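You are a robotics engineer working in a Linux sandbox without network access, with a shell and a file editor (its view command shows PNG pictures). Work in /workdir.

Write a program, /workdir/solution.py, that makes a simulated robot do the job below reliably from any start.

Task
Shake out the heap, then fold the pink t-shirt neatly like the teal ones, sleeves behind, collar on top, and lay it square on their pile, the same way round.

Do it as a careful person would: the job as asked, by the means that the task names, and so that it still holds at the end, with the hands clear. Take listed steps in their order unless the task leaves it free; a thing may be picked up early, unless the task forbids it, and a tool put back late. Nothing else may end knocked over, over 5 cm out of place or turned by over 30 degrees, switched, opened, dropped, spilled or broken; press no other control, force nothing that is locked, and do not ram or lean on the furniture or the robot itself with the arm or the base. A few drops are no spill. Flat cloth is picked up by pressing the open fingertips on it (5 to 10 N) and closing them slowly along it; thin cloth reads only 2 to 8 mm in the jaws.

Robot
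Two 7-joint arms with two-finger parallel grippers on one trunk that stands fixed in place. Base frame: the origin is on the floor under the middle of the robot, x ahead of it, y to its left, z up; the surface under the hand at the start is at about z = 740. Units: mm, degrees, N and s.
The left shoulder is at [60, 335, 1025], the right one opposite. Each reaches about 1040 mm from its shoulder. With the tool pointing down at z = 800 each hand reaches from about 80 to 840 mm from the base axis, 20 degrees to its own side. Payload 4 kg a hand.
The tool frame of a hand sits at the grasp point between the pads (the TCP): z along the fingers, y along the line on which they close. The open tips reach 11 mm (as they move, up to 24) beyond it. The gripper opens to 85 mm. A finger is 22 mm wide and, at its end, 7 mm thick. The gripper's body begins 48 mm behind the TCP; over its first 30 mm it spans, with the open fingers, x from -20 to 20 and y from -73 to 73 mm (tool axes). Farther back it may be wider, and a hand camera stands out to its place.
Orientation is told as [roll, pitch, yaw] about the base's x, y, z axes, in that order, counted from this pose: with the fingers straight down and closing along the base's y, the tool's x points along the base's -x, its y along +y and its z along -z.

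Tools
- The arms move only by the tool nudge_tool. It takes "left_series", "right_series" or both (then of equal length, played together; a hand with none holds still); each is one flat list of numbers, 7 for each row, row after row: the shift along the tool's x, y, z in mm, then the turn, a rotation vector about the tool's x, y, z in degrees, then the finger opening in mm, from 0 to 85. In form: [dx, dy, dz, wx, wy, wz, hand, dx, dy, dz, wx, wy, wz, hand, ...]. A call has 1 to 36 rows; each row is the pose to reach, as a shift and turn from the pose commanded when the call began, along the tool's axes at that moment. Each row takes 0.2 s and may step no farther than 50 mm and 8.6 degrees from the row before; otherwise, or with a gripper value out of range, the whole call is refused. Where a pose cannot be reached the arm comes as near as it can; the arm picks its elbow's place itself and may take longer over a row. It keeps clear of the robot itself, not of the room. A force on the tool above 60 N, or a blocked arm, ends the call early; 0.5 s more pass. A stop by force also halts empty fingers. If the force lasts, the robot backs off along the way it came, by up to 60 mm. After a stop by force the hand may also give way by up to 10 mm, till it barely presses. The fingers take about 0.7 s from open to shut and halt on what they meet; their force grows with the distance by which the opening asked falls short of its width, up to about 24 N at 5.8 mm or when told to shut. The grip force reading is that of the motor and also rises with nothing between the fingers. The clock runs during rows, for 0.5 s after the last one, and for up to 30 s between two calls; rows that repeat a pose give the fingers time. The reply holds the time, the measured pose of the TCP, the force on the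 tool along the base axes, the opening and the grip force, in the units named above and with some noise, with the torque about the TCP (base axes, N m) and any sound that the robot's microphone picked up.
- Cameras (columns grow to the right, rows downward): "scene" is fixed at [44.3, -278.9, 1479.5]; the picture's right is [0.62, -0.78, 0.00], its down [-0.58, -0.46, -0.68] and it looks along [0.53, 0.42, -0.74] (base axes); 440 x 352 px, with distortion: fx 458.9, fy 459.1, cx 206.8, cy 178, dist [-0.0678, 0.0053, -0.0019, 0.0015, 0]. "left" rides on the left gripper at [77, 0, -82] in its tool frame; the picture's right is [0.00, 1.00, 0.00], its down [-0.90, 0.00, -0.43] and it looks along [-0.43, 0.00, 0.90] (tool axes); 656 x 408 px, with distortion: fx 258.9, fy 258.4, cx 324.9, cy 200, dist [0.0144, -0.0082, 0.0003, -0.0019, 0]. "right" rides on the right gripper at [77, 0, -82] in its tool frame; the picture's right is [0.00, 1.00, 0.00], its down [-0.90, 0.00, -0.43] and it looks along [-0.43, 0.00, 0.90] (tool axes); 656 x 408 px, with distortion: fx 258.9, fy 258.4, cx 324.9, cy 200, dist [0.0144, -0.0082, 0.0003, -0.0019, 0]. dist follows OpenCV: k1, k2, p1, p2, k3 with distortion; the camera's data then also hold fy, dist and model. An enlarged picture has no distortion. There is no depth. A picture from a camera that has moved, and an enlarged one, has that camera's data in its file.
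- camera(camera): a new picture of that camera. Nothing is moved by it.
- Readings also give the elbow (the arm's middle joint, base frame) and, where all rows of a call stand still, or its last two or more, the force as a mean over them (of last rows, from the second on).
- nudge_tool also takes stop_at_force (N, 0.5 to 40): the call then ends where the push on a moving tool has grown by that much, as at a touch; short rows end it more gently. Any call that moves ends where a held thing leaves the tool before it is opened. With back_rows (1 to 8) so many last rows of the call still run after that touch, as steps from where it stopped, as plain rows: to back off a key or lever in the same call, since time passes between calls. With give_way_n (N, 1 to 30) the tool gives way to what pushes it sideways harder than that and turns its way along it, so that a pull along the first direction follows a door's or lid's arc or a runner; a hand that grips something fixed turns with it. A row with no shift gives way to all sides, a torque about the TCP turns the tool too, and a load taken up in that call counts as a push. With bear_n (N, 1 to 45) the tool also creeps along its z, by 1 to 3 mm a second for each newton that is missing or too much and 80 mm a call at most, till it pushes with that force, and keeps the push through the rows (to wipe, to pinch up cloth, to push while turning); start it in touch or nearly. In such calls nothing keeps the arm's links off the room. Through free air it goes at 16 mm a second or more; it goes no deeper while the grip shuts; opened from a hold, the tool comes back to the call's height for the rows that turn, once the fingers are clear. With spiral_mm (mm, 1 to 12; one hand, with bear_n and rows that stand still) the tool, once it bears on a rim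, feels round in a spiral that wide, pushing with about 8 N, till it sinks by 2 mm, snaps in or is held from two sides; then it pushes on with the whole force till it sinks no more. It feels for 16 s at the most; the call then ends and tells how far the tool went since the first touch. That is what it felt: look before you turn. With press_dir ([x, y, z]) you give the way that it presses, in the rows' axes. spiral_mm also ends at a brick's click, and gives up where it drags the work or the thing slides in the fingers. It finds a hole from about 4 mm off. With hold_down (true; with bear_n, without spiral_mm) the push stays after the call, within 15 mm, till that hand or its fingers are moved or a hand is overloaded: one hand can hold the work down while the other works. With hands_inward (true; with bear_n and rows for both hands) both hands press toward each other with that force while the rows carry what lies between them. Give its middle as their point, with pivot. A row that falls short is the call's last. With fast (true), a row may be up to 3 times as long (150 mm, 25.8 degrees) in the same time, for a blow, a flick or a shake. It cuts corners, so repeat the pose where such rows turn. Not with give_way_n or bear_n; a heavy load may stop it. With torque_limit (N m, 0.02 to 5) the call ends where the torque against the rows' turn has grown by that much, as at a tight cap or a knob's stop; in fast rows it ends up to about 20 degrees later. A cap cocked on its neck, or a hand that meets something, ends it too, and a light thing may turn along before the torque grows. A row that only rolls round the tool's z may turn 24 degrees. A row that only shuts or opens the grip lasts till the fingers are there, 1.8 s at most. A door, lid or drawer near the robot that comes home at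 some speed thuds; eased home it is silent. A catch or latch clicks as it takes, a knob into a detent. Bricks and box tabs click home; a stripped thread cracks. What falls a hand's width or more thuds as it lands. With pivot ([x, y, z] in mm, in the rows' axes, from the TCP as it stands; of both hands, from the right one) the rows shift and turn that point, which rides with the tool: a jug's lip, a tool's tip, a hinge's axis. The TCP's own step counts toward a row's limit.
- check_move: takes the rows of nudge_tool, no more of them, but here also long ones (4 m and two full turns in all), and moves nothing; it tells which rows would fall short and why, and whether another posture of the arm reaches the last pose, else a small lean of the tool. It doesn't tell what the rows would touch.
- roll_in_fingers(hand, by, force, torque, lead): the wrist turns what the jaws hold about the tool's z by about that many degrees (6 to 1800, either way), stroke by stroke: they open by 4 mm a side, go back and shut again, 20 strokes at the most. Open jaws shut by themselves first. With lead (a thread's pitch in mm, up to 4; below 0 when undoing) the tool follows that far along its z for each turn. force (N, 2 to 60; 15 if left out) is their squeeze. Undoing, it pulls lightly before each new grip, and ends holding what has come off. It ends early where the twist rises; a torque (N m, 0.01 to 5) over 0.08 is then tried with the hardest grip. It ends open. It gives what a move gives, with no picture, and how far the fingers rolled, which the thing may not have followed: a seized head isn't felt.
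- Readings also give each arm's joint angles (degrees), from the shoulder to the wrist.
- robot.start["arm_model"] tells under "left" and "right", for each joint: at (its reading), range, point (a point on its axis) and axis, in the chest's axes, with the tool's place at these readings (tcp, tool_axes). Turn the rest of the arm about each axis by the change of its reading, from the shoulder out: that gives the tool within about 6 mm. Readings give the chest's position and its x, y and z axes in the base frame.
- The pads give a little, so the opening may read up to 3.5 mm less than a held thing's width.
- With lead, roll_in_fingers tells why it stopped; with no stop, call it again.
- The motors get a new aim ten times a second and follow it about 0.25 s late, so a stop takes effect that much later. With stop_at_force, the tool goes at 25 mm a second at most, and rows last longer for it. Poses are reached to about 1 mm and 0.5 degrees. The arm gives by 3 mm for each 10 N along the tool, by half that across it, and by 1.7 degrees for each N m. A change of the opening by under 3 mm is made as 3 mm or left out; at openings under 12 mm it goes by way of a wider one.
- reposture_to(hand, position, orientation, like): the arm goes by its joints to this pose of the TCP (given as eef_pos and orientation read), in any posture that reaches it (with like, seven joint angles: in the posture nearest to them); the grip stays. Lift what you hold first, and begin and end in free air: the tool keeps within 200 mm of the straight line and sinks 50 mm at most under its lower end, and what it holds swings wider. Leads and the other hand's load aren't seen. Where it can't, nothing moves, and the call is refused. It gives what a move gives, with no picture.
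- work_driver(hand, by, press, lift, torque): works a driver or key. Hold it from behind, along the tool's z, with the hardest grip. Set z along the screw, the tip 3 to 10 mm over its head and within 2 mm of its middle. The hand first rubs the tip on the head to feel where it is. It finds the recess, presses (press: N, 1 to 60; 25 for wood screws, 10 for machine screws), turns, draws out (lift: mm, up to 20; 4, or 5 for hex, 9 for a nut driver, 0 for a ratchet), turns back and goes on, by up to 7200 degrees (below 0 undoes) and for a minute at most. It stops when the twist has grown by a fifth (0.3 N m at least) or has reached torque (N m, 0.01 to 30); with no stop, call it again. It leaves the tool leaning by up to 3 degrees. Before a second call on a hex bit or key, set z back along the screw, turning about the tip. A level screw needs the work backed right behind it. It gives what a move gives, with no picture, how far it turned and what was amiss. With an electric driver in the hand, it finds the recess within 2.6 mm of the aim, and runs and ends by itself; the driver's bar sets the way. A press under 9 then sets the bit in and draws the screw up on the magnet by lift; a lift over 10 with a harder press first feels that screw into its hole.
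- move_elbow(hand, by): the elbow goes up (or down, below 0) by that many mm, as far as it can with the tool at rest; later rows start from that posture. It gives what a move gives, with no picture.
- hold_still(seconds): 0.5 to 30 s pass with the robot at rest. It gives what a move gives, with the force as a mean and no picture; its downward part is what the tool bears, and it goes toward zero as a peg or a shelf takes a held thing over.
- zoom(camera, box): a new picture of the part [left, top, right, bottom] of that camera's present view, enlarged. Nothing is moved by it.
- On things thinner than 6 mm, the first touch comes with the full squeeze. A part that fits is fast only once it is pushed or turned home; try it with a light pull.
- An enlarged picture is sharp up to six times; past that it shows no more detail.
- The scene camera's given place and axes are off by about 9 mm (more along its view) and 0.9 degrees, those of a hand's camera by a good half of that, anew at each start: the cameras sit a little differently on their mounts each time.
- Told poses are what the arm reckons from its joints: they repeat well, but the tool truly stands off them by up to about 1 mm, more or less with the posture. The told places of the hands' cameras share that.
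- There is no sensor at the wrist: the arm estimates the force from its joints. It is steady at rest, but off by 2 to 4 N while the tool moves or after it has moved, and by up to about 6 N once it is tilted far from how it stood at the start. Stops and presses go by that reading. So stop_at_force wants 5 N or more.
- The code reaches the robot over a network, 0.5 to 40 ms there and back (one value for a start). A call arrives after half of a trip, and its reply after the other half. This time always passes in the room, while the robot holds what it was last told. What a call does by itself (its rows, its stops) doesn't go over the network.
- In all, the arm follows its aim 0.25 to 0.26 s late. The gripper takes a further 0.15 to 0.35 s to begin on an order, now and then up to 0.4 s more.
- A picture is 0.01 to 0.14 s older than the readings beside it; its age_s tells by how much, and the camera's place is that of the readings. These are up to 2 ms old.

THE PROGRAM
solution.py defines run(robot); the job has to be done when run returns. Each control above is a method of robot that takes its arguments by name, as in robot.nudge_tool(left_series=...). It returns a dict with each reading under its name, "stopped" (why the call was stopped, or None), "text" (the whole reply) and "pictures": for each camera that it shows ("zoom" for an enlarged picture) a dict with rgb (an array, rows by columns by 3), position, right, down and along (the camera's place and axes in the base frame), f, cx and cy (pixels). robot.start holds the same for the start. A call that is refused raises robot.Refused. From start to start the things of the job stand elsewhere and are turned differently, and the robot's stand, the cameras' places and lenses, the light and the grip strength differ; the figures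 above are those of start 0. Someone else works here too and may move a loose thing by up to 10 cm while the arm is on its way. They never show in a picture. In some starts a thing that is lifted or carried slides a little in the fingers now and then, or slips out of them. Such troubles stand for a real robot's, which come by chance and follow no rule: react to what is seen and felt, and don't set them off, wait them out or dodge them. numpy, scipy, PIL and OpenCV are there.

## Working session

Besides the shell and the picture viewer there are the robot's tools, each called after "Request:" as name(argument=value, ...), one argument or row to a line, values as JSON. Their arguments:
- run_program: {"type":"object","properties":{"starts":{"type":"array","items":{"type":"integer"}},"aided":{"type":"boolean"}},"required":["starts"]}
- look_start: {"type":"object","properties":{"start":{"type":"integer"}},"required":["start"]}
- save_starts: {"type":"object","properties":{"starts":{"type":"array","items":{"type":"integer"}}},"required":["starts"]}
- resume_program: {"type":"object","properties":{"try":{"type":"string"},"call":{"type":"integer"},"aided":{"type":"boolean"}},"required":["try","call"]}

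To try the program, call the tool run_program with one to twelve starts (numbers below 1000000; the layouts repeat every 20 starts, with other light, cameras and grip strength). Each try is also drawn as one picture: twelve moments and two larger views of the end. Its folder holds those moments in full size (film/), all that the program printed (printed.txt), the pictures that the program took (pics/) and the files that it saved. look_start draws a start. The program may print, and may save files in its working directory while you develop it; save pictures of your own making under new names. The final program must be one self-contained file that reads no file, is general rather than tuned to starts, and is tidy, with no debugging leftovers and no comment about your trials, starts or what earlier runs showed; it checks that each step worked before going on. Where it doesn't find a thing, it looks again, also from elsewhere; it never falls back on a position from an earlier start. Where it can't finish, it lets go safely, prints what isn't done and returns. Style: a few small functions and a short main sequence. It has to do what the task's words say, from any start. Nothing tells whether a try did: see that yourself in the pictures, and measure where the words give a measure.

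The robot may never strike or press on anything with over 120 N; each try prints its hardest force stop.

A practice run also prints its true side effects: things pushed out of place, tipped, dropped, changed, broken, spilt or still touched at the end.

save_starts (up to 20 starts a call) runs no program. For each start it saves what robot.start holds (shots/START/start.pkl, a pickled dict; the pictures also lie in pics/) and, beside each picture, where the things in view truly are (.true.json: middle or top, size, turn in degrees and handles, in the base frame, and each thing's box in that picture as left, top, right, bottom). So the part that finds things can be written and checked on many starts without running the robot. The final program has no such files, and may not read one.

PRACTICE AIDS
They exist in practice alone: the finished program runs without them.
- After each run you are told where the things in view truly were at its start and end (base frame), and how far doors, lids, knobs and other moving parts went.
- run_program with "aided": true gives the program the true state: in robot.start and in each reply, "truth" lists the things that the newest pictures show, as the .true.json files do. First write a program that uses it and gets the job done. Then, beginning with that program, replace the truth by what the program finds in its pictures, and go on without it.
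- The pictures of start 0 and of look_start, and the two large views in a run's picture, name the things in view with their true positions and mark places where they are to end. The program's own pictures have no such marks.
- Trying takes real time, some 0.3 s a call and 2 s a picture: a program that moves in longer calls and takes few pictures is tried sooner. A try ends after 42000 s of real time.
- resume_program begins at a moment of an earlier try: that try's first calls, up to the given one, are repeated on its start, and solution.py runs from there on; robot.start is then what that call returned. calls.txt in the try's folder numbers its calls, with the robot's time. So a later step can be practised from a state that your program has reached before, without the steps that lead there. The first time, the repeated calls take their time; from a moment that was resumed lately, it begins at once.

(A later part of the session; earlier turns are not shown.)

```bash
cd /workdir; cat > dev/base.py <<'E'
import time
import numpy as np
import cv2
from scipy.spatial.transform import Rotation as Rot

HANDS = ("left", "right")
DOWN = np.diag([-1.0, 1.0, -1.0])


def rot(yaw=0.0, pitch=0.0, roll=0.0):
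    return Rot.from_euler("xyz", [roll, pitch, yaw], degrees=True).as_matrix() @ DOWN


class Arms:
    def __init__(self, robot):
        self.robot = robot
        self.read = robot.start
        self.pos, self.rot, self.grip = {}, {}, {}
        for h in HANDS:
            self.sync(h)
            w = self.read[h + "_gripper_width"]
            self.grip[h] = 0.0 if w < 12 else min(85.0, w)

    def sync(self, h):
        r, p, y = self.read[h + "_orientation"]
        self.pos[h] = np.array(self.read[h + "_eef_pos"], float)
        self.rot[h] = rot(y, p, r)

    def play(self, paths, **opts):
        n = max(len(p) for p in paths.values())
        for i in range(0, n, 36):
            series = {}
            for h, path in paths.items():
                path = (list(path) + [path[-1]] * n)[:n][i:i + 36]
                rows = []
                for p, R, g in path:
                    rows += list(self.rot[h].T @ (np.asarray(p, float) - self.pos[h]))
                    rows += list(Rot.from_matrix(self.rot[h].T @ R).as_rotvec(degrees=True))
                    rows.append(g)
                series[h + "_series"] = [float(v) for v in rows]
                self.pos[h], self.rot[h], self.grip[h] = np.array(path[-1][0], float), path[-1][1], path[-1][2]
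            t0 = time.time()
            self.read = self.robot.nudge_tool(**series, **opts)
            print("  call", n, "rows real %.1f" % (time.time() - t0), "clock", self.read["clock"], "stopped", self.read["stopped"],
                  *[(h[0], self.read[h + "_eef_pos"], self.read[h + "_gripper_width"], self.read[h + "_ft_force"]) for h in paths], flush=True)
            if self.read["stopped"] or "bear_n" in opts:
                for h in paths:
                    self.sync(h)
                if self.read["stopped"]:
                    break
        return self.read

    def route(self, keys, step=40.0, turn=8.0):
        """keys: list of {hand: (pos, rot, grip)} with None for what stays."""
        hands = {h for k in keys for h in k}
        cur = {h: (self.pos[h], self.rot[h], self.grip[h]) for h in hands}
        paths = {h: [] for h in hands}
        for k in keys:
            goal = {h: tuple(c if v is None else v for c, v in zip(cur[h], k.get(h, (None,) * 3))) for h in hands}
            rv = {h: Rot.from_matrix(goal[h][1] @ cur[h][1].T).as_rotvec() for h in hands}
            n = int(np.ceil(max(1, *[np.linalg.norm(goal[h][0] - np.asarray(cur[h][0])) / step for h in hands],
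                                *[np.degrees(np.linalg.norm(rv[h])) / turn for h in hands])))
            for i in range(1, n + 1):
                t = i / n
                for h in hands:
                    paths[h].append(((1 - t) * np.asarray(cur[h][0], float) + t * np.asarray(goal[h][0], float),
                                     Rot.from_rotvec(rv[h] * t).as_matrix() @ cur[h][1], (1 - t) * cur[h][2] + t * goal[h][2]))
            cur = goal
        return paths

    def go(self, *keys, step=40.0, turn=8.0, **opts):
        return self.play(self.route(keys, step, turn), **opts)
E
cat > dev/t1.py <<'E'
def run(robot):
    A = Arms(robot)
    t=time.time()
    r = robot.zoom(camera="left", box=[130, 60, 330, 220]); print(time.time()-t, r['text'], {k:(v.shape if k=='rgb' else v) for k,v in r['pictures']['zoom'].items()})
    r = robot.zoom(camera="left", box=[370, 0, 590, 210]); print(time.time()-t)
    r = robot.zoom(camera="scene", box=[0, 120, 180, 260]); print(time.time()-t)
    r = A.go({'left': ([380, 335, 1000], rot(0, 20), None), 'right': ([420, 0, 1000], rot(0, 20), None)})
    print(r['text'], r['pictures'].keys(), r.keys())
    r = robot.camera(camera='left'); print(time.time()-t)
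    r = robot.zoom(camera="left", box=[200, 40, 460, 300]); print(time.time()-t)
    r = robot.zoom(camera="right", box=[200, 40, 460, 300]); print(time.time()-t)
    r = robot.hold_still(seconds=3); print(time.time()-t)
E
cat dev/base.py dev/t1.py > solution.py
```

```text
(no output)
```

Request:
run_program(
  starts=[0],
  aided=true,
)

```text
start 0: the program ran to its end; ended at 6 s after 8 calls; force stops 0; side effects: none; picture: runs/002_start0/film.png
truly, at the start (base frame, mm): pink t-shirt middle [443.0, 0.0, 768.0], its own corners (two of the hem, then the upper outer ends) [[466.0, -62.0, 742.0], [518.0, 13.0, 742.0], [522.0, 54.0, 741.0], [403.0, -85.0, 741.0]], the middle of its top edge [401.0, 92.0, 742.0], 20% lying open; folded teal t-shirt middle [403.0, 333.0, 779.0], turned -85.0 degrees; folded teal t-shirt middle [415.0, 340.0, 758.0], turned -87.0 degrees; ironing pad middle [408.0, 338.0, 744.0], turned -86.0 degrees; washing tub middle [635.0, -333.0, 780.0], turned 172.0 degrees
truly, at the end (base frame, mm): pink t-shirt middle [443.0, 0.0, 768.0], its own corners (two of the hem, then the upper outer ends) [[466.0, -62.0, 742.0], [518.0, 13.0, 742.0], [522.0, 54.0, 741.0], [403.0, -85.0, 741.0]], the middle of its top edge [401.0, 92.0, 742.0], 20% lying open; folded teal t-shirt middle [403.0, 333.0, 779.0], turned -85.0 degrees; folded teal t-shirt middle [415.0, 340.0, 758.0], turned -87.0 degrees; ironing pad middle [408.0, 338.0, 744.0], turned -86.0 degrees
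0.5310614109039307 2.57 times; it has an f, cx and cy of its own {'position': array([ 356.3,  150.6, 1146.8]), 'right': array([-2.e-04,  1.e+00,  4.e-04]), 'down': array([ 0.9025, -0.    ,  0.4308]), 'along': array([ 4.308e-01,  4.000e-04, -9.025e-01]), 'f': 666.3, 'cx': 569.6, 'cy': 359.8, 'age_s': 0.023, 'rgb': (412, 656, 3)}
0.8913364410400391
1.1693556308746338
  call 6 rows real 1.8 clock 2.0 stopped None ('r', [420.3, 0.4, 999.7], 85.3, [-0.6, -1.6, -0.6]) ('l', [379.8, 334.6, 999.6], 85.3, [0.2, 0.1, -0.6])
clock: 2.0
left_eef_pos: [379.8, 334.6, 999.6]
left_orientation: [0.1, 19.9, -0.1]
left_ft_force: [0.2, 0.1, -0.6]
left_ft_torque: [-0.04, 0.21, 0.13]
left_gripper_width: 85.3
left_finger_force: 0.1
left_joint angles: [-23.2, 22.6, -31.8, 94.4, 9.0, 86.1, 169.3]
left_elbow: [203.1, 399.1, 1414.1]
right_eef_pos: [420.3, 0.4, 999.7]
right_orientation: [0.0, 20.1, 0.0]
right_ft_force: [-0.6, -1.6, -0.6]
right_ft_torque: [0.39, -0.18, -0.22]
right_gripper_width: 85.3
right_finger_force: 0.1
right_joint angles: [16.5, 45.0, -42.5, 61.6, 12.8, 95.2, 127.0]
right_elbow: [344.0, -252.8, 1325.1]
left joints allow a turn about the tool's z of: [60.0, -360.0]
right joints allow a turn about the tool's z of: [340.0, -80.0]
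chest position: [-0.0, 0.1, 1024.8]
chest axes: [[1.0, 0.0001, 0.0], [-0.0001, 1.0, 0.0], [0.0, 0.0, 1.0]] dict_keys([]) dict_keys(['stopped', 'text', 'clock', 'left_eef_pos', 'left_orientation', 'left_ft_force', 'left_ft_torque', 'left_gripper_width', 'left_finger_force', 'left_joint angles', 'left_elbow', 'right_eef_pos', 'right_orientation', 'right_ft_force', 'right_ft_torque', 'right_gripper_width', 'right_finger_force', 'right_joint angles', 'right_elbow', "left joints allow a turn about the tool's z of", "right joints allow a turn about the tool's z of", 'chest position', 'chest axes', 'truth', 'pictures'])
3.5779917240142822
4.050510883331299
4.551636219024658
7.420244455337524
```

```bash
cd /workdir; ls -R runs/002_start0; cat runs/002_start0/calls.txt; cat > dev/m.py <<'E'
import sys,cv2,numpy as np
out=sys.argv[1]; cols=int(sys.argv[2]); sc=float(sys.argv[3]); fs=sys.argv[4:]
ims=[]
for f in fs:
    im=cv2.imread(f); im=cv2.resize(im,None,fx=sc,fy=sc,interpolation=cv2.INTER_AREA if sc<1 else cv2.INTER_CUBIC)
    cv2.putText(im,'/'.join(f.split('/')[1:2]+f.split('/')[-1:])[:-4],(3,13),0,0.45,(0,255,255),1); ims.append(im)
H=max(i.shape[0] for i in ims);W=max(i.shape[1] for i in ims)
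ims=[np.pad(i,((0,H-i.shape[0]),(0,W-i.shape[1]),(0,0))) for i in ims]
while len(ims)%cols: ims.append(np.zeros_like(ims[0]))
cv2.imwrite(out,np.vstack([np.hstack(ims[r:r+cols]) for r in range(0,len(ims),cols)]))
E
python3 dev/m.py view/a.png 3 1 $(ls runs/002_start0/pics/*.png | grep -v /000_)
```

```text
runs/002_start0:
calls.txt
film
film.png
pics
printed.txt
solution.py

runs/002_start0/film:
00_0s.png
01_0s.png
02_0s.png
03_6s.png
04_6s.png
05_6s.png
06_6s.png
07_6s.png
08_6s.png
09_6s.png
10_6s.png
11_6s.png

runs/002_start0/pics:
000_left.json
000_left.png
000_right.json
000_right.png
000_scene.json
000_scene.png
001_zoom.json
001_zoom.png
002_zoom.json
002_zoom.png
003_zoom.json
003_zoom.png
005_left.json
005_left.png
006_zoom.json
006_zoom.png
007_zoom.json
007_zoom.png
1 0.0 s zoom
2 0.0 s zoom
3 0.1 s zoom
4 2.0 s nudge_tool
5 2.0 s camera
6 2.0 s zoom
7 2.1 s zoom
8 5.6 s hold_still
```

View /workdir/view/a.png

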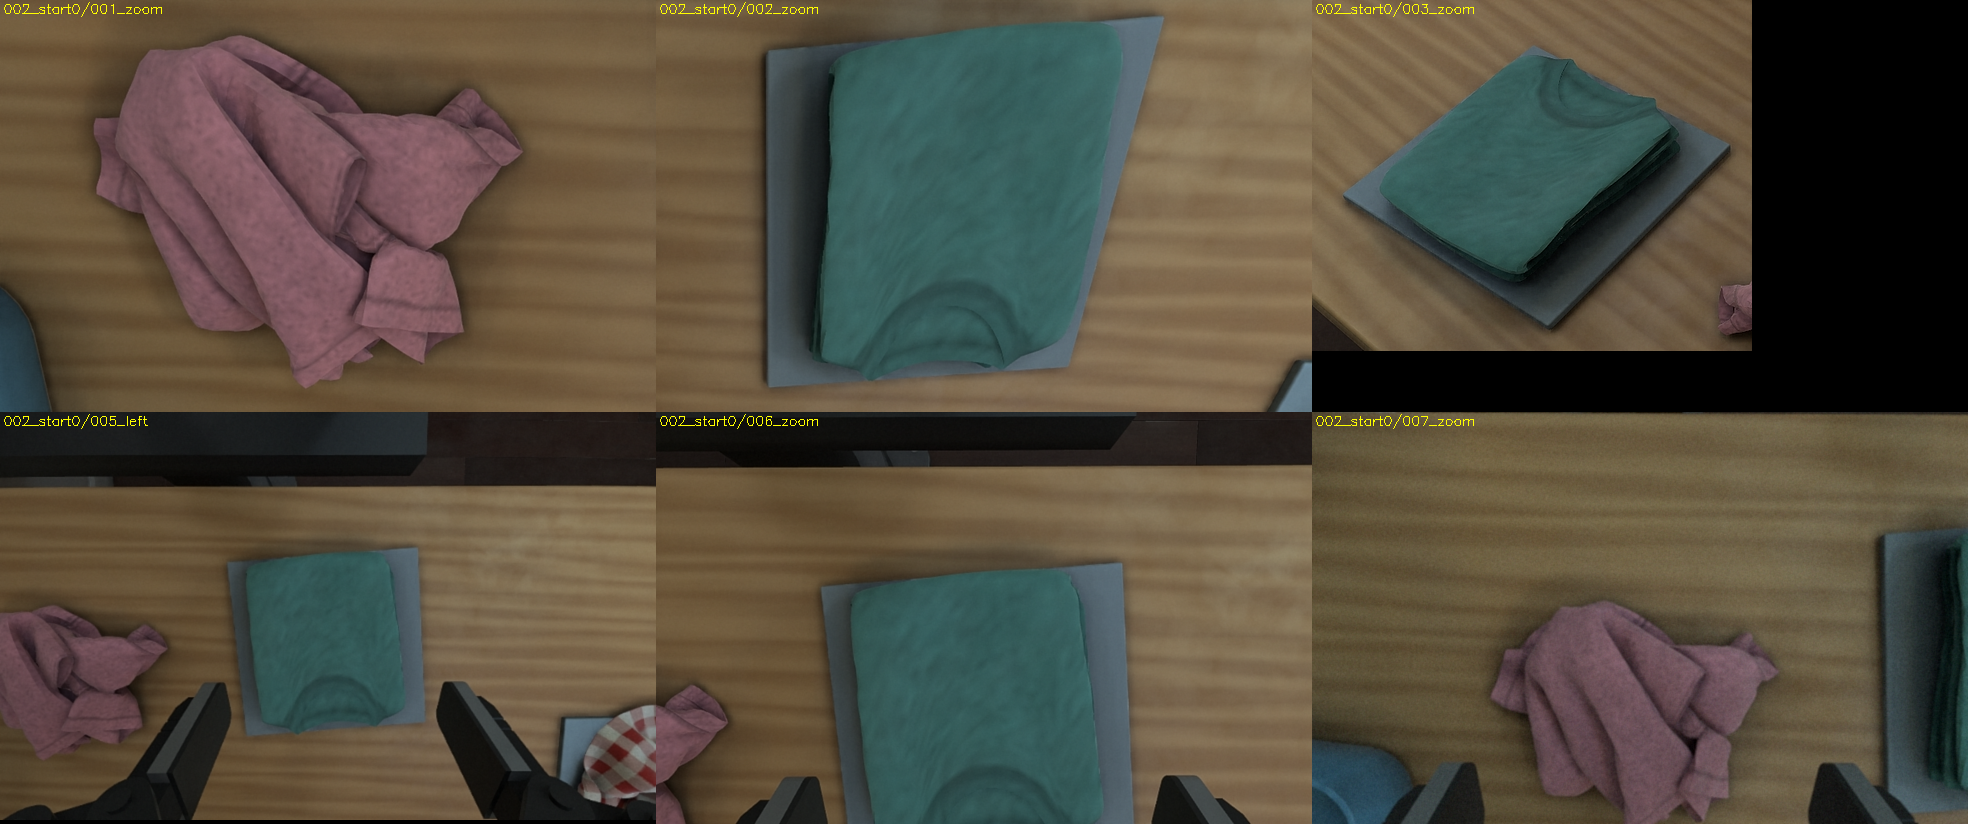

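View /workdir/runs/002_start0/film.png

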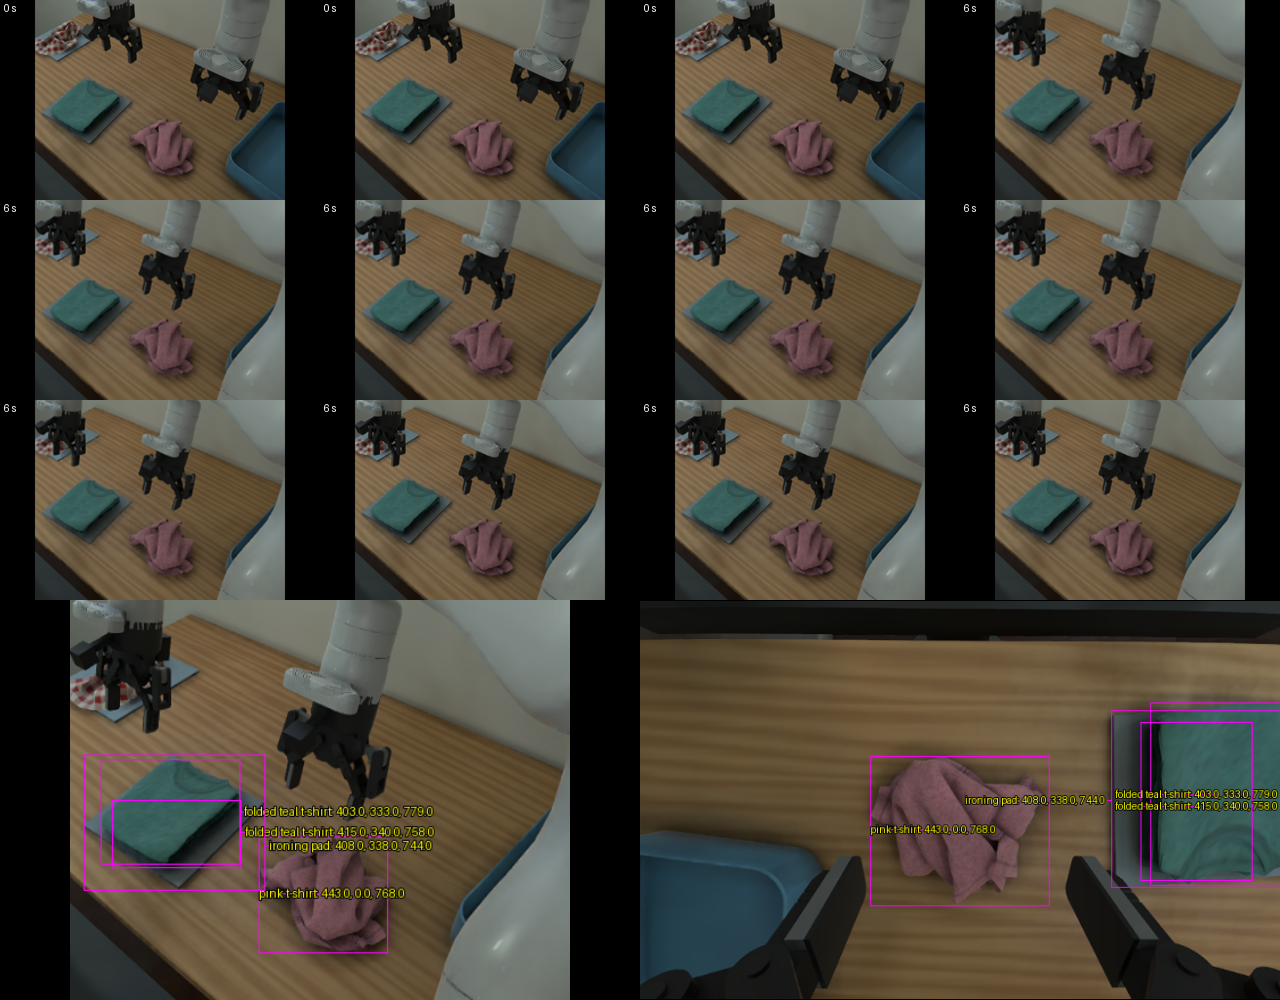

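```bash
cd /workdir; cat > dev/cam.py <<'E'
import json, numpy as np, cv2
def load(path):
    path=path[:-4] if path.endswith('.png') else path
    d=json.load(open(path+'.json')); d={k:(np.array(v) if isinstance(v,list) else v) for k,v in d.items()}
    d['rgb']=cv2.imread(path+'.png')[...,::-1].copy(); return d
def project(pic,P):
    d=np.asarray(P,float)-pic['position']
    z=d@pic['along']; z=np.where(z>1,z,np.nan)
    x,y=d@pic['right']/z,d@pic['down']/z
    k1,k2,p1,p2,k3=pic.get('dist',np.zeros(5))
    r=x*x+y*y; s=np.where(r<4,1+k1*r+k2*r*r,np.nan)
    return np.stack([pic['f']*(x*s+2*p1*x*y+p2*(r+2*x*x))+pic['cx'],pic.get('fy',pic['f'])*(y*s+p1*(r+2*y*y)+2*p2*x*y)+pic['cy']],-1)
def ortho(pic,z=740,x0=100,x1=1000,y0=-700,y1=700,res=2.0):
    X,Y=np.meshgrid(np.arange(x1,x0,-res),np.arange(y1,y0,-res),indexing='ij')
    uv=np.nan_to_num(project(pic,np.stack([X,Y,np.full_like(X,z)],-1)),nan=-99).astype(np.float32)
    return cv2.remap(pic['rgb'],uv[...,0],uv[...,1],cv2.INTER_LINEAR)
def grid(im,x0=100,x1=1000,y0=-700,y1=700,res=2.0,step=100):
    im=im.copy()
    for x in range(int(np.ceil(x0/step))*step,int(x1),step):
        for y in range(int(np.ceil(y0/step))*step,int(y1),step):
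            cv2.drawMarker(im,(int((y1-y)/res),int((x1-x)/res)),(255,255,255),cv2.MARKER_CROSS,5)
        cv2.putText(im,str(x),(0,int((x1-x)/res)),0,0.35,(255,255,0),1)
    for y in range(int(np.ceil(y0/step))*step,int(y1),step):
        cv2.putText(im,str(y),(int((y1-y)/res)-10,im.shape[0]-3),0,0.35,(255,255,0),1)
    return im
E
cat > dev/o.py <<'E'
import sys; sys.path.insert(0,'dev')
from cam import *
ims=[]
for s in range(20):
    L=ortho(load(f'shots/{s}/pics/000_left'),res=3.5);R=ortho(load(f'shots/{s}/pics/000_right'),res=3.5)
    im=np.where((L.astype(int).sum(-1)>R.astype(int).sum(-1))[...,None],L,R)
    im=grid(im,res=3.5,step=200); cv2.putText(im,str(s),(30,25),0,0.8,(255,255,0),2); ims.append(im)
cv2.imwrite('view/a.png',np.vstack([np.hstack(ims[r*4:r*4+4]) for r in range(5)])[...,::-1])
E
python3 dev/o.py
cat > dev/t1.py <<'E'
def T(r):
    for t in r.get('truth',[]):
        if t['name'].startswith('pink'): print('   ',{k:v for k,v in t.items() if k not in('name','box')})
def run(robot):
    A = Arms(robot)
    A.go({'left': ([450, 300, 1050], rot(0), None), 'right': ([443, -10, 850], rot(0), 60)})
    A.go({'right': ([443, -10, 775], None, None)})
    A.go({'right': (None, None, 0)})
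    r=A.go({'right': ([500, -100, 1350], None, None)})
    T(robot.camera(camera='scene'))
    r=A.go({'left': ([500, 300, 1050], rot(-90,-65), None)})
    print(r['text'])
    T(robot.camera(camera='left'))
    T(robot.camera(camera='right'))
    t=time.time(); r = robot.hold_still(seconds=1); print(time.time()-t)
    T(robot.camera(camera='left'))
E
cat dev/base.py dev/t1.py > solution.py
```

```text
(no output)
```

View /workdir/view/a.png

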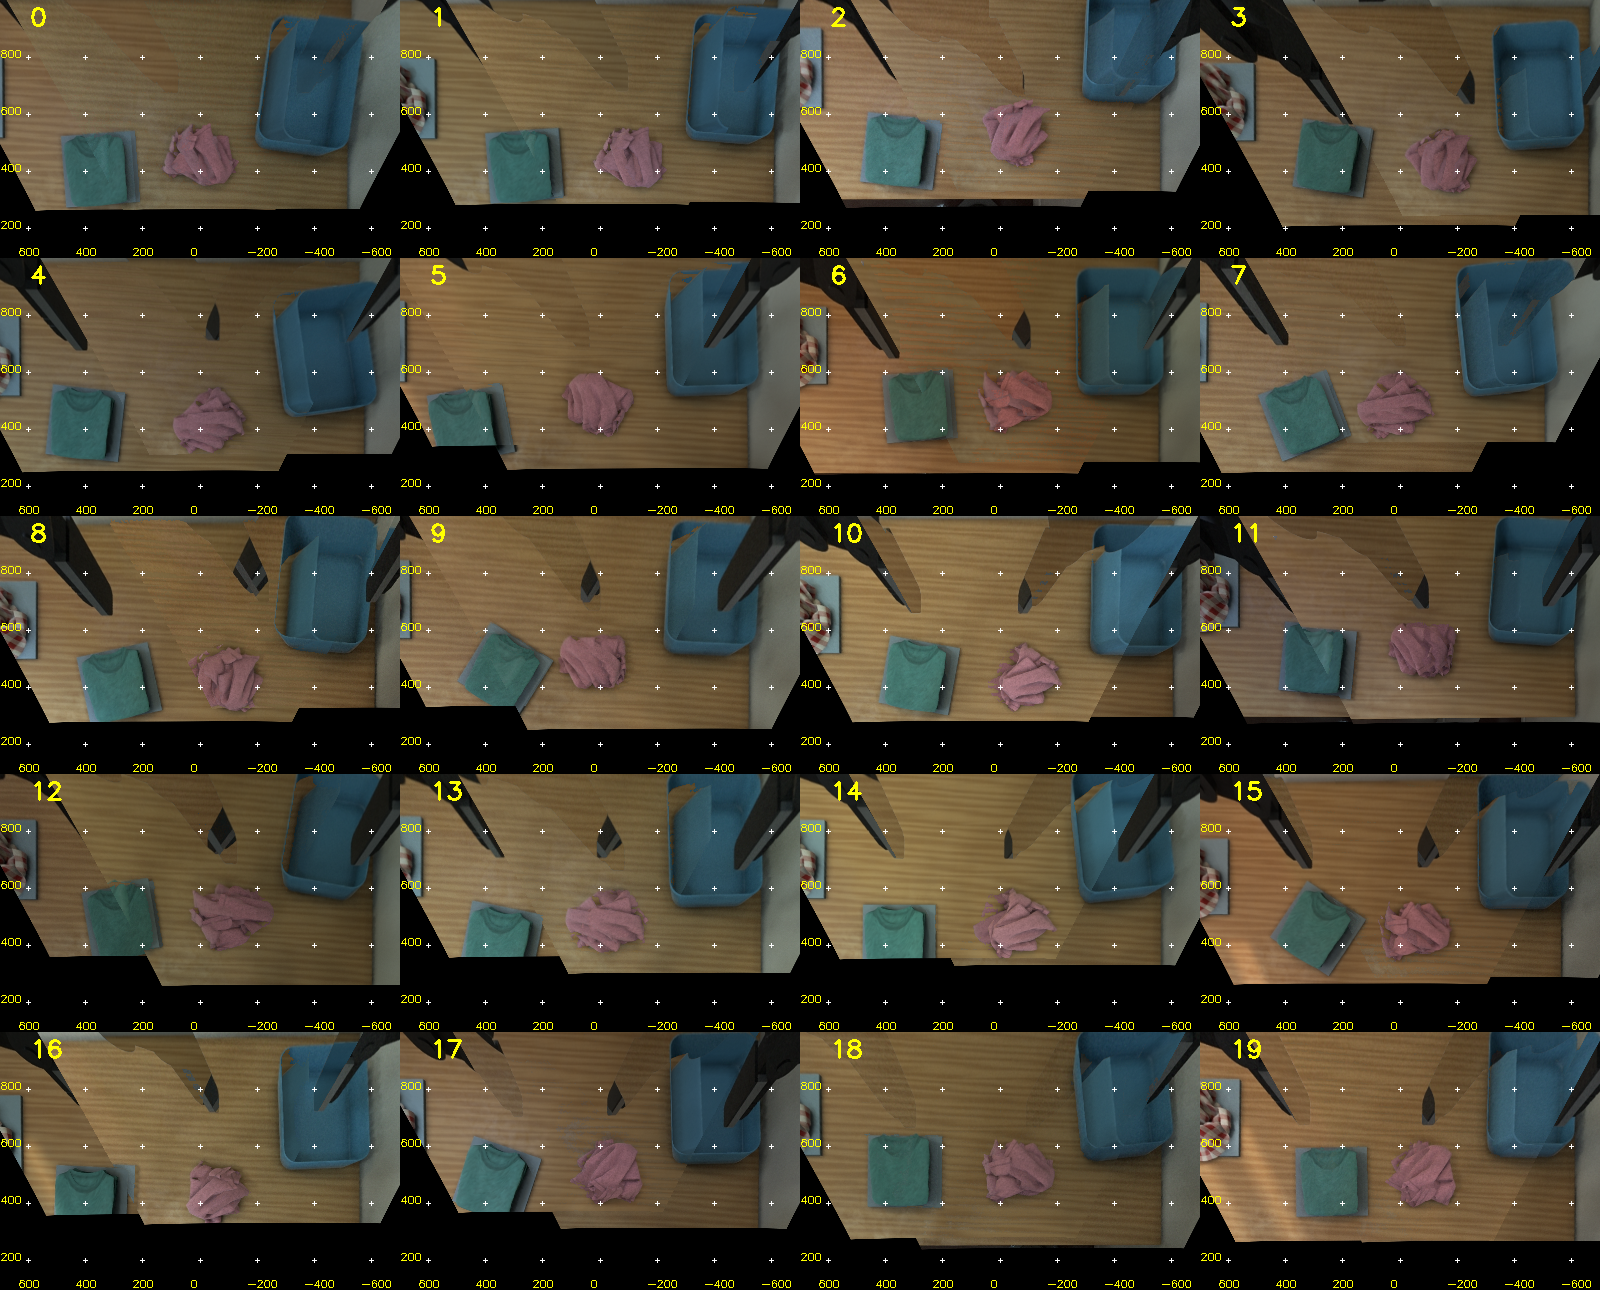

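Request:
run_program(
  starts=[0],
  aided=true,
)

```text
start 0: the program ran to its end; ended at 16 s after 10 calls; force stops 0; side effects: child tee is still touched; picture: runs/003_start0/film.png
truly, at the start (base frame, mm): pink t-shirt middle [443.0, 0.0, 768.0], its own corners (two of the hem, then the upper outer ends) [[466.0, -62.0, 742.0], [518.0, 13.0, 742.0], [522.0, 54.0, 741.0], [403.0, -85.0, 741.0]], the middle of its top edge [401.0, 92.0, 742.0], 20% lying open; folded teal t-shirt middle [403.0, 333.0, 779.0], turned -85.0 degrees; folded teal t-shirt middle [415.0, 340.0, 758.0], turned -87.0 degrees; ironing pad middle [408.0, 338.0, 744.0], turned -86.0 degrees; washing tub middle [635.0, -333.0, 780.0], turned 172.0 degrees
truly, at the end (base frame, mm): pink t-shirt middle [479.0, -79.0, 1074.0], its own corners (two of the hem, then the upper outer ends) [[536.0, -83.0, 1091.0], [567.0, -86.0, 1163.0], [490.0, -37.0, 964.0], [559.0, -78.0, 920.0]], the middle of its top edge [401.0, -39.0, 922.0], 12% lying open; folded teal t-shirt middle [403.0, 333.0, 779.0], turned -85.0 degrees; folded teal t-shirt middle [415.0, 340.0, 758.0], turned -87.0 degrees; ironing pad middle [408.0, 338.0, 744.0], turned -86.0 degrees
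3.8, -8.7, 778.3], 8.1, [0.4, -0.1, 4.4])
  call 15 rows real 65.8 clock 10.9 stopped None ('r', [487.0, -80.2, 1219.8], 8.1, [0.4, -0.3, -2.1])
    {'centre': [480.0, -81.0, 1075.0], 'corners': [[389.0, -30.0, 928.0], [421.0, -126.0, 923.0], [576.0, -95.0, 1170.0], [559.0, -49.0, 1204.0]], 'top_z': 1232.0, 'own_corners': [[537.0, -84.0, 1091.0], [566.0, -87.0, 1163.0], [489.0, -39.0, 964.0], [562.0, -85.0, 921.0]], 'lies_open': 0.11, 'neck': [402.0, -43.0, 922.0]}
  call 14 rows real 43.0 clock 14.4 stopped None ('l', [488.0, 299.4, 1050.0], 85.3, [-0.7, 1.0, -1.9])
clock: 14.4
left_eef_pos: [488.0, 299.4, 1050.0]
left_orientation: [-15.8, -49.9, -57.2]
left_ft_force: [-0.7, 1.0, -1.9]
left_ft_torque: [-0.29, 0.09, -0.03]
left_gripper_width: 85.3
left_finger_force: 0.1
left_joint angles: [-34.9, 102.6, -167.1, 99.6, 74.7, 117.3, 175.4]
left_elbow: [386.7, 579.9, 933.9]
left hand out of reach, approached as far as the arm can: row 11 (row 11: joint 6, 7 at its end (1 is at the shoulder); short by 2.0 mm and 3.0 degrees)
right_eef_pos: [487.3, -80.0, 1219.4]
right_orientation: [-0.1, 0.2, 0.1]
right_ft_force: [-0.2, -1.1, -0.4]
right_ft_torque: [0.16, -0.05, 0.07]
right_gripper_width: 8.1
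right_finger_force: 22.8
right_joint angles: [24.0, 32.1, -19.1, 31.3, 11.2, 117.8, 145.0]
right_elbow: [265.0, -244.9, 1382.1]
left joints allow a turn about the tool's z of: [0.0, -360.0]
chest position: [-0.0, 0.1, 1024.8]
chest axes: [[1.0, -0.0001, 0.0], [0.0001, 1.0, 0.0], [0.0, 0.0, 1.0]]
    {'centre': [479.0, -80.0, 1074.0], 'corners': [[393.0, -18.0, 929.0], [419.0, -123.0, 923.0], [572.0, -101.0, 1160.0], [559.0, -49.0, 1203.0]], 'top_z': 1231.0, 'own_corners': [[536.0, -83.0, 1091.0], [566.0, -87.0, 1162.0], [490.0, -37.0, 964.0], [559.0, -78.0, 920.0]], 'lies_open': 0.12, 'neck': [402.0, -39.0, 922.0]}
    {'centre': [479.0, -80.0, 1074.0], 'corners': [[393.0, -18.0, 929.0], [419.0, -123.0, 923.0], [572.0, -101.0, 1160.0], [559.0, -49.0, 1203.0]], 'top_z': 1231.0, 'own_corners': [[536.0, -83.0, 1091.0], [566.0, -87.0, 1162.0], [490.0, -37.0, 964.0], [559.0, -78.0, 920.0]], 'lies_open': 0.12, 'neck': [402.0, -39.0, 922.0]}
16.21782612800598
    {'centre': [479.0, -79.0, 1074.0], 'corners': [[393.0, -17.0, 929.0], [418.0, -123.0, 923.0], [572.0, -101.0, 1161.0], [559.0, -49.0, 1203.0]], 'top_z': 1231.0, 'own_corners': [[536.0, -83.0, 1091.0], [567.0, -86.0, 1163.0], [490.0, -37.0, 964.0], [559.0, -78.0, 920.0]], 'lies_open': 0.12, 'neck': [401.0, -39.0, 922.0]}
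```

View /workdir/view/a.png

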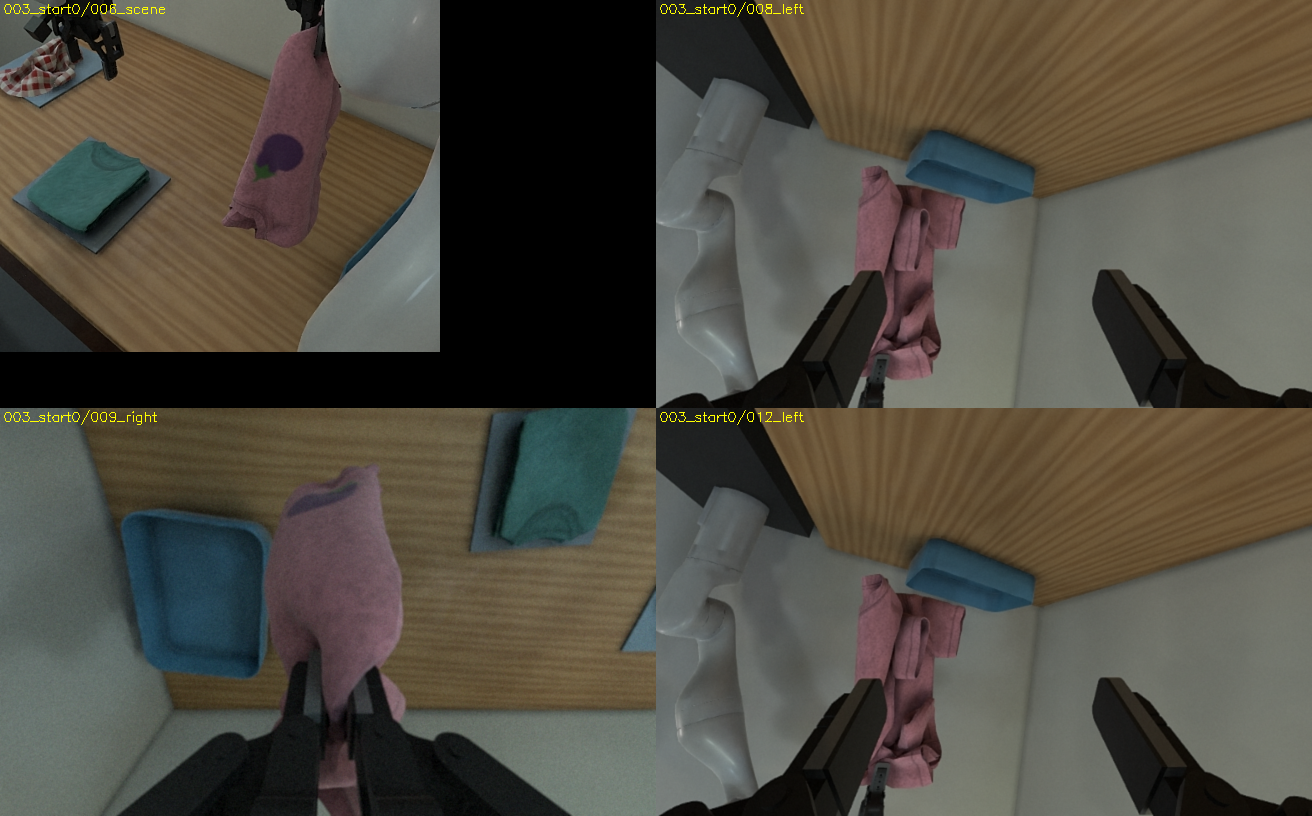

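```bash
cd /workdir; cat > dev/kin.py <<'E'
import pickle, numpy as np
from scipy.spatial.transform import Rotation as Rot
DOWN = np.diag([-1.0, 1.0, -1.0])
def rot(yaw=0.0, pitch=0.0, roll=0.0):
    return Rot.from_euler("xyz", [roll, pitch, yaw], degrees=True).as_matrix() @ DOWN
S=pickle.load(open('/workdir/shots/0/start.pkl','rb'))
M=S['arm_model']; C=np.array([0,0,1024.8])
def rod(a,t):
    K=np.array([[0,-a[2],a[1]],[a[2],0,-a[0]],[-a[1],a[0],0]]); return np.eye(3)+np.sin(t)*K+(1-np.cos(t))*K@K
def fk(h,q):
    m=M[h]; R=np.eye(3); t=np.zeros(3); P=[];Ax=[]
    for i in range(7):
        a=np.array(m['axis'][i]);a=a/np.linalg.norm(a); p=np.array(m['point'][i])
        P.append(R@p+t+C); Ax.append(R@a)
        r=rod(a,np.radians(q[i]-m['at'][i])); t=t+R@(p-r@p); R=R@r
    return R@np.array(m['tcp'])+t+C, R@np.array(m['tool_axes']).T, np.array(P), np.array(Ax)
def ik(h,q,p,R,it=40):
    q=np.array(q,float); lo,hi=np.array(M[h]['range']).T
    for k in range(it):
        pp,RR,P,Ax=fk(h,q)
        e=np.r_[(p-pp)/300,Rot.from_matrix(R@RR.T).as_rotvec()]
        if np.abs(e).max()<1e-3 and k>2: break
        J=np.r_[np.cross(Ax,pp-P).T/300,Ax.T]
        w=np.ones(7)
        for _ in range(2):
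            Jw=J*w; pin=Jw.T@np.linalg.inv(Jw@Jw.T+1e-3*np.eye(6))
            m=np.minimum(q-lo,hi-q); g=np.where(m<20,np.sign((lo+hi)/2-q)*(20-m)/20*0.03,0)
            dq=w*(pin@e+(np.eye(7)-pin@Jw)@g)
            w=np.where((q+np.degrees(dq)>hi)|(q+np.degrees(dq)<lo),0.01,w)
        dq*=min(1,0.2/np.abs(dq).max()); q=np.clip(q+np.degrees(dq),lo,hi)
    pp,RR,P,Ax=fk(h,q)
    return q,np.linalg.norm(p-pp),np.degrees(Rot.from_matrix(R@RR.T).magnitude())
def follow(h,keys,q=None,verbose=True):
    q=M[h]['at'] if q is None else q; p0,R0=fk(h,q)[:2]
    for p,R in keys:
        p=np.array(p,float); rv=Rot.from_matrix(R@R0.T).as_rotvec(); n=int(max(1,np.linalg.norm(p-p0)/40,np.degrees(np.linalg.norm(rv))/8))+1
        worst=(0,0)
        for i in range(1,n+1):
            q,ep,er=ik(h,q,p0+(p-p0)*i/n,Rot.from_rotvec(rv*i/n).as_matrix()@R0); worst=(max(worst[0],ep),max(worst[1],er))
        if verbose: print(h,p,'q',np.round(q).astype(int),'err %.0f %.0f'%(ep,er),'worst %.0f %.0f'%worst,'elbow',np.round(fk(h,q)[2][3]))
        p0,R0=p,R
    return q,ep,er
if __name__=='__main__':
    for pitch in (0,-30,-60,-90):
        print('pitch',pitch)
        for z in (750,900,1100,1200,1300,1400,1500):
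            row=''
            for y in (300,100,0,-150):
                for x in range(250,1001,75):
                    q,ep,er=follow('left',[([500,200,1000],rot(0,pitch)),([x,y,z],rot(0,pitch))],verbose=False)
                    row+='#' if ep<3 and er<1.5 else '.'
                row+='  '
            print(z,row)
E
time python3 dev/kin.py
```

```text
pitch 0
750 .#######...  #######....  #######....  #####......  
900 #######....  #######....  ######.....  #####......  
1100 ######.....  ######.....  #####......  ###........  
1200 #####......  ####.......  ###........  #..........  
1300 ...........  ...........  ...........  ...........  
1400 ...........  ...........  ...........  ...........  
1500 ...........  ...........  ...........  ...........  
pitch -30
750 ...#######.  #########..  #########..  ########...  
900 ..########.  #########..  #########..  #######....  
1100 #########..  ########...  ########...  ######.....  
1200 ########...  #######....  #######....  #####......  
1300 #######....  ######.....  #####......  #..........  
1400 #####......  ####.......  ...........  ...........  
1500 ...........  ...........  ...........  ...........  
pitch -60
750 ....#######  ###########  ##########.  #########..  
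900 .....######  ###########  ##########.  #########..  
1100 #.#########  ##########.  ##########.  ########...  
1200 ##########.  ##########.  #########..  ########...  
1300 ##########.  #########..  ########...  ######.....  
1400 ########...  ########...  #######....  ####.......  
1500 #######....  ######.....  ####.......  ...........  
pitch -90
750 ###########  ###########  ##########.  #########..  
900 .....######  ###########  ###########  #########..  
1100 .....######  ###########  ###########  ##########.  
1200 ....#######  ###########  ###########  #########..  
1300 ..#########  ###########  ##########.  #########..  
1400 ..#########  ##########.  #########..  ########...  
1500 ..########.  #########..  ########...  ######.....  
real	1m11.733s
user	1m11.646s
sys	0m0.059s
```

```bash
cd /workdir; cat > dev/vis.py <<'E'

TABLE = 740.0
X0, X1, Y0, Y1, RES = 200.0, 1000.0, -600.0, 600.0, 2.0


def project(pic, points):
    d = np.asarray(points, float) - pic["position"]
    z = d @ pic["along"]
    z = np.where(z > 1, z, np.nan)
    x, y = d @ pic["right"] / z, d @ pic["down"] / z
    k1, k2, p1, p2, _ = pic.get("dist", np.zeros(5))
    r = x * x + y * y
    s = np.where(r < 4, 1 + k1 * r + k2 * r * r, np.nan)
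    u = pic["f"] * (x * s + 2 * p1 * x * y + p2 * (r + 2 * x * x)) + pic["cx"]
    v = pic.get("fy", pic["f"]) * (y * s + p1 * (r + 2 * y * y) + 2 * p2 * x * y) + pic["cy"]
    return np.nan_to_num(np.stack([u, v], -1), nan=-99.0)


GRID = np.stack(np.meshgrid(np.arange(X1, X0, -RES), np.arange(Y1, Y0, -RES), indexing="ij"), -1)


def from_above(pic, z):
    uv = project(pic, np.dstack([GRID, np.full(GRID.shape[:2], z)])).astype(np.float32)
    return cv2.remap(pic["rgb"], uv[..., 0], uv[..., 1], cv2.INTER_LINEAR)


def chroma(rgb):
    c = np.log(cv2.GaussianBlur(rgb.astype(np.float32), (0, 0), 1.0) + 3)
    u, v = c[..., 0] - c[..., 1], c[..., 2] - c[..., 1]
    wood = (u > 0.1) & (v < -0.15) & (rgb.max(-1) > 40)
    return u - np.median(u[wood]), v - np.median(v[wood])


def largest(mask):
    n, lab, st, _ = cv2.connectedComponentsWithStats(mask.astype(np.uint8))
    return lab == 1 + np.argmax(st[1:, 4]) if n > 1 else mask


def pink(rgb):
    from scipy import ndimage
    u, v = chroma(rgb)
    m = (u > -0.08) & (v > 0.27) & (rgb.max(-1) > 30)
    m = cv2.morphologyEx(m.astype(np.uint8), cv2.MORPH_OPEN, np.ones((3, 3)))
    return ndimage.binary_fill_holes(largest(m))


def T(r):
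    for t in r.get('truth', []):
        if t['name'].startswith('pink'):
            print('   ', {k: v for k, v in t.items() if k not in ('name', 'box', 'corners')})
            return t
E
cat > dev/t1.py <<'E'

NV=[0]
def look(A):
    A.go({'left': ([560, 130, 1200], rot(0, -15), 85), 'right': ([560, -130, 1200], rot(0, -15), 85)}) if False else None
    A.go({'left': ([470, 130, 1150], rot(0, 8), 85), 'right': ([470, -130, 1150], rot(0, 8), 85)}, step=110, turn=20, fast=True)
    ms=[]
    for h in HANDS:
        r=A.robot.camera(camera=h)
        im=from_above(r['pictures'][h], TABLE+8)
        ms.append(pink(im))
    t=T(r)
    m=largest(ms[0]|ms[1])
    NV[0]+=1
    cv2.imwrite('mask%d.png'%NV[0], np.hstack([im[...,::-1], np.dstack([ms[0],ms[1],m]).astype(np.uint8)*255]))
    return m,t

def yaw_for(h, d):
    """tool yaw that closes across direction d"""
    a=np.degrees(np.arctan2(d[1],d[0]))
    mid=40 if h=='left' else -40
    return (a-mid+90)%180-90+mid

def pinch(A, spots, w=50):
    A.go({h: ([*p, 900], rot(y), w) for h,(p,y) in spots.items()}, step=110, turn=20, fast=True)
    A.go({h: ([*p, TABLE+25], None, None) for h,(p,y) in spots.items()})
    A.go(*[{h: (None, None, g) for h in spots} for g in (w,w,w*.8,w*.6,w*.4,0,0,0)], bear_n=7)

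def tip(m, d):
    P=GRID[m]; s=P@d
    return P[s>s.max()-30].mean(0)

def hang_and_lay(A,h):
    s=1 if h=='left' else -1
    top=np.array([620,0,1400.])
    A.go({h: (A.pos[h]+[0,0,150], None, None)}, {h: (top, rot(0,-65), None)}, step=90, turn=14, fast=True)
    A.go(*[{h: (top+[0,0,dz], None, None)} for dz in (-120,0,-120,0,-120,0,0)], step=150, fast=True)
    T(A.robot.camera(camera='scene'))
    o='left' if h=='right' else 'right'
    t=T(A.robot.camera(camera=o))
    A.go({h: ([820,0,1330], rot(0,-60), None)}, {h: ([720,0,1100], rot(0,-45), None)}, {h: ([520,0,880], rot(0,-15), None)}, {h: ([300,0,790], rot(0,0), None)}, step=70, turn=14, fast=True)
    A.go({h: (None,None,60)}, {h: (A.pos[h]+[0,0,100],None,None)})

def run(robot):
    A = Arms(robot)
    m,t=look(A)
    P=GRID[m]; c=P.mean(0)
    d=P[np.argmax(np.linalg.norm(P-c,axis=1))]-c; d/=np.linalg.norm(d)
    for k in range(2):
        p=tip(m,d); print('tip',p,d)
        h='left' if p[1]>0 else 'right'
        o='left' if h=='right' else 'right'
        A.go({o: ([450, 380 if o=='left' else -380, 1100], rot(0), None)})
        pinch(A,{h:(p,yaw_for(h,d))})
        hang_and_lay(A,h)
        m,t=look(A)
        d=np.array([1.,0])
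    t0=time.time(); robot.hold_still(seconds=0.5); print(time.time()-t0)
    t0=time.time(); robot.hold_still(seconds=0.5); print(time.time()-t0)
E
cat dev/base.py dev/vis.py dev/t1.py > solution.py
```

```text
(no output)
```

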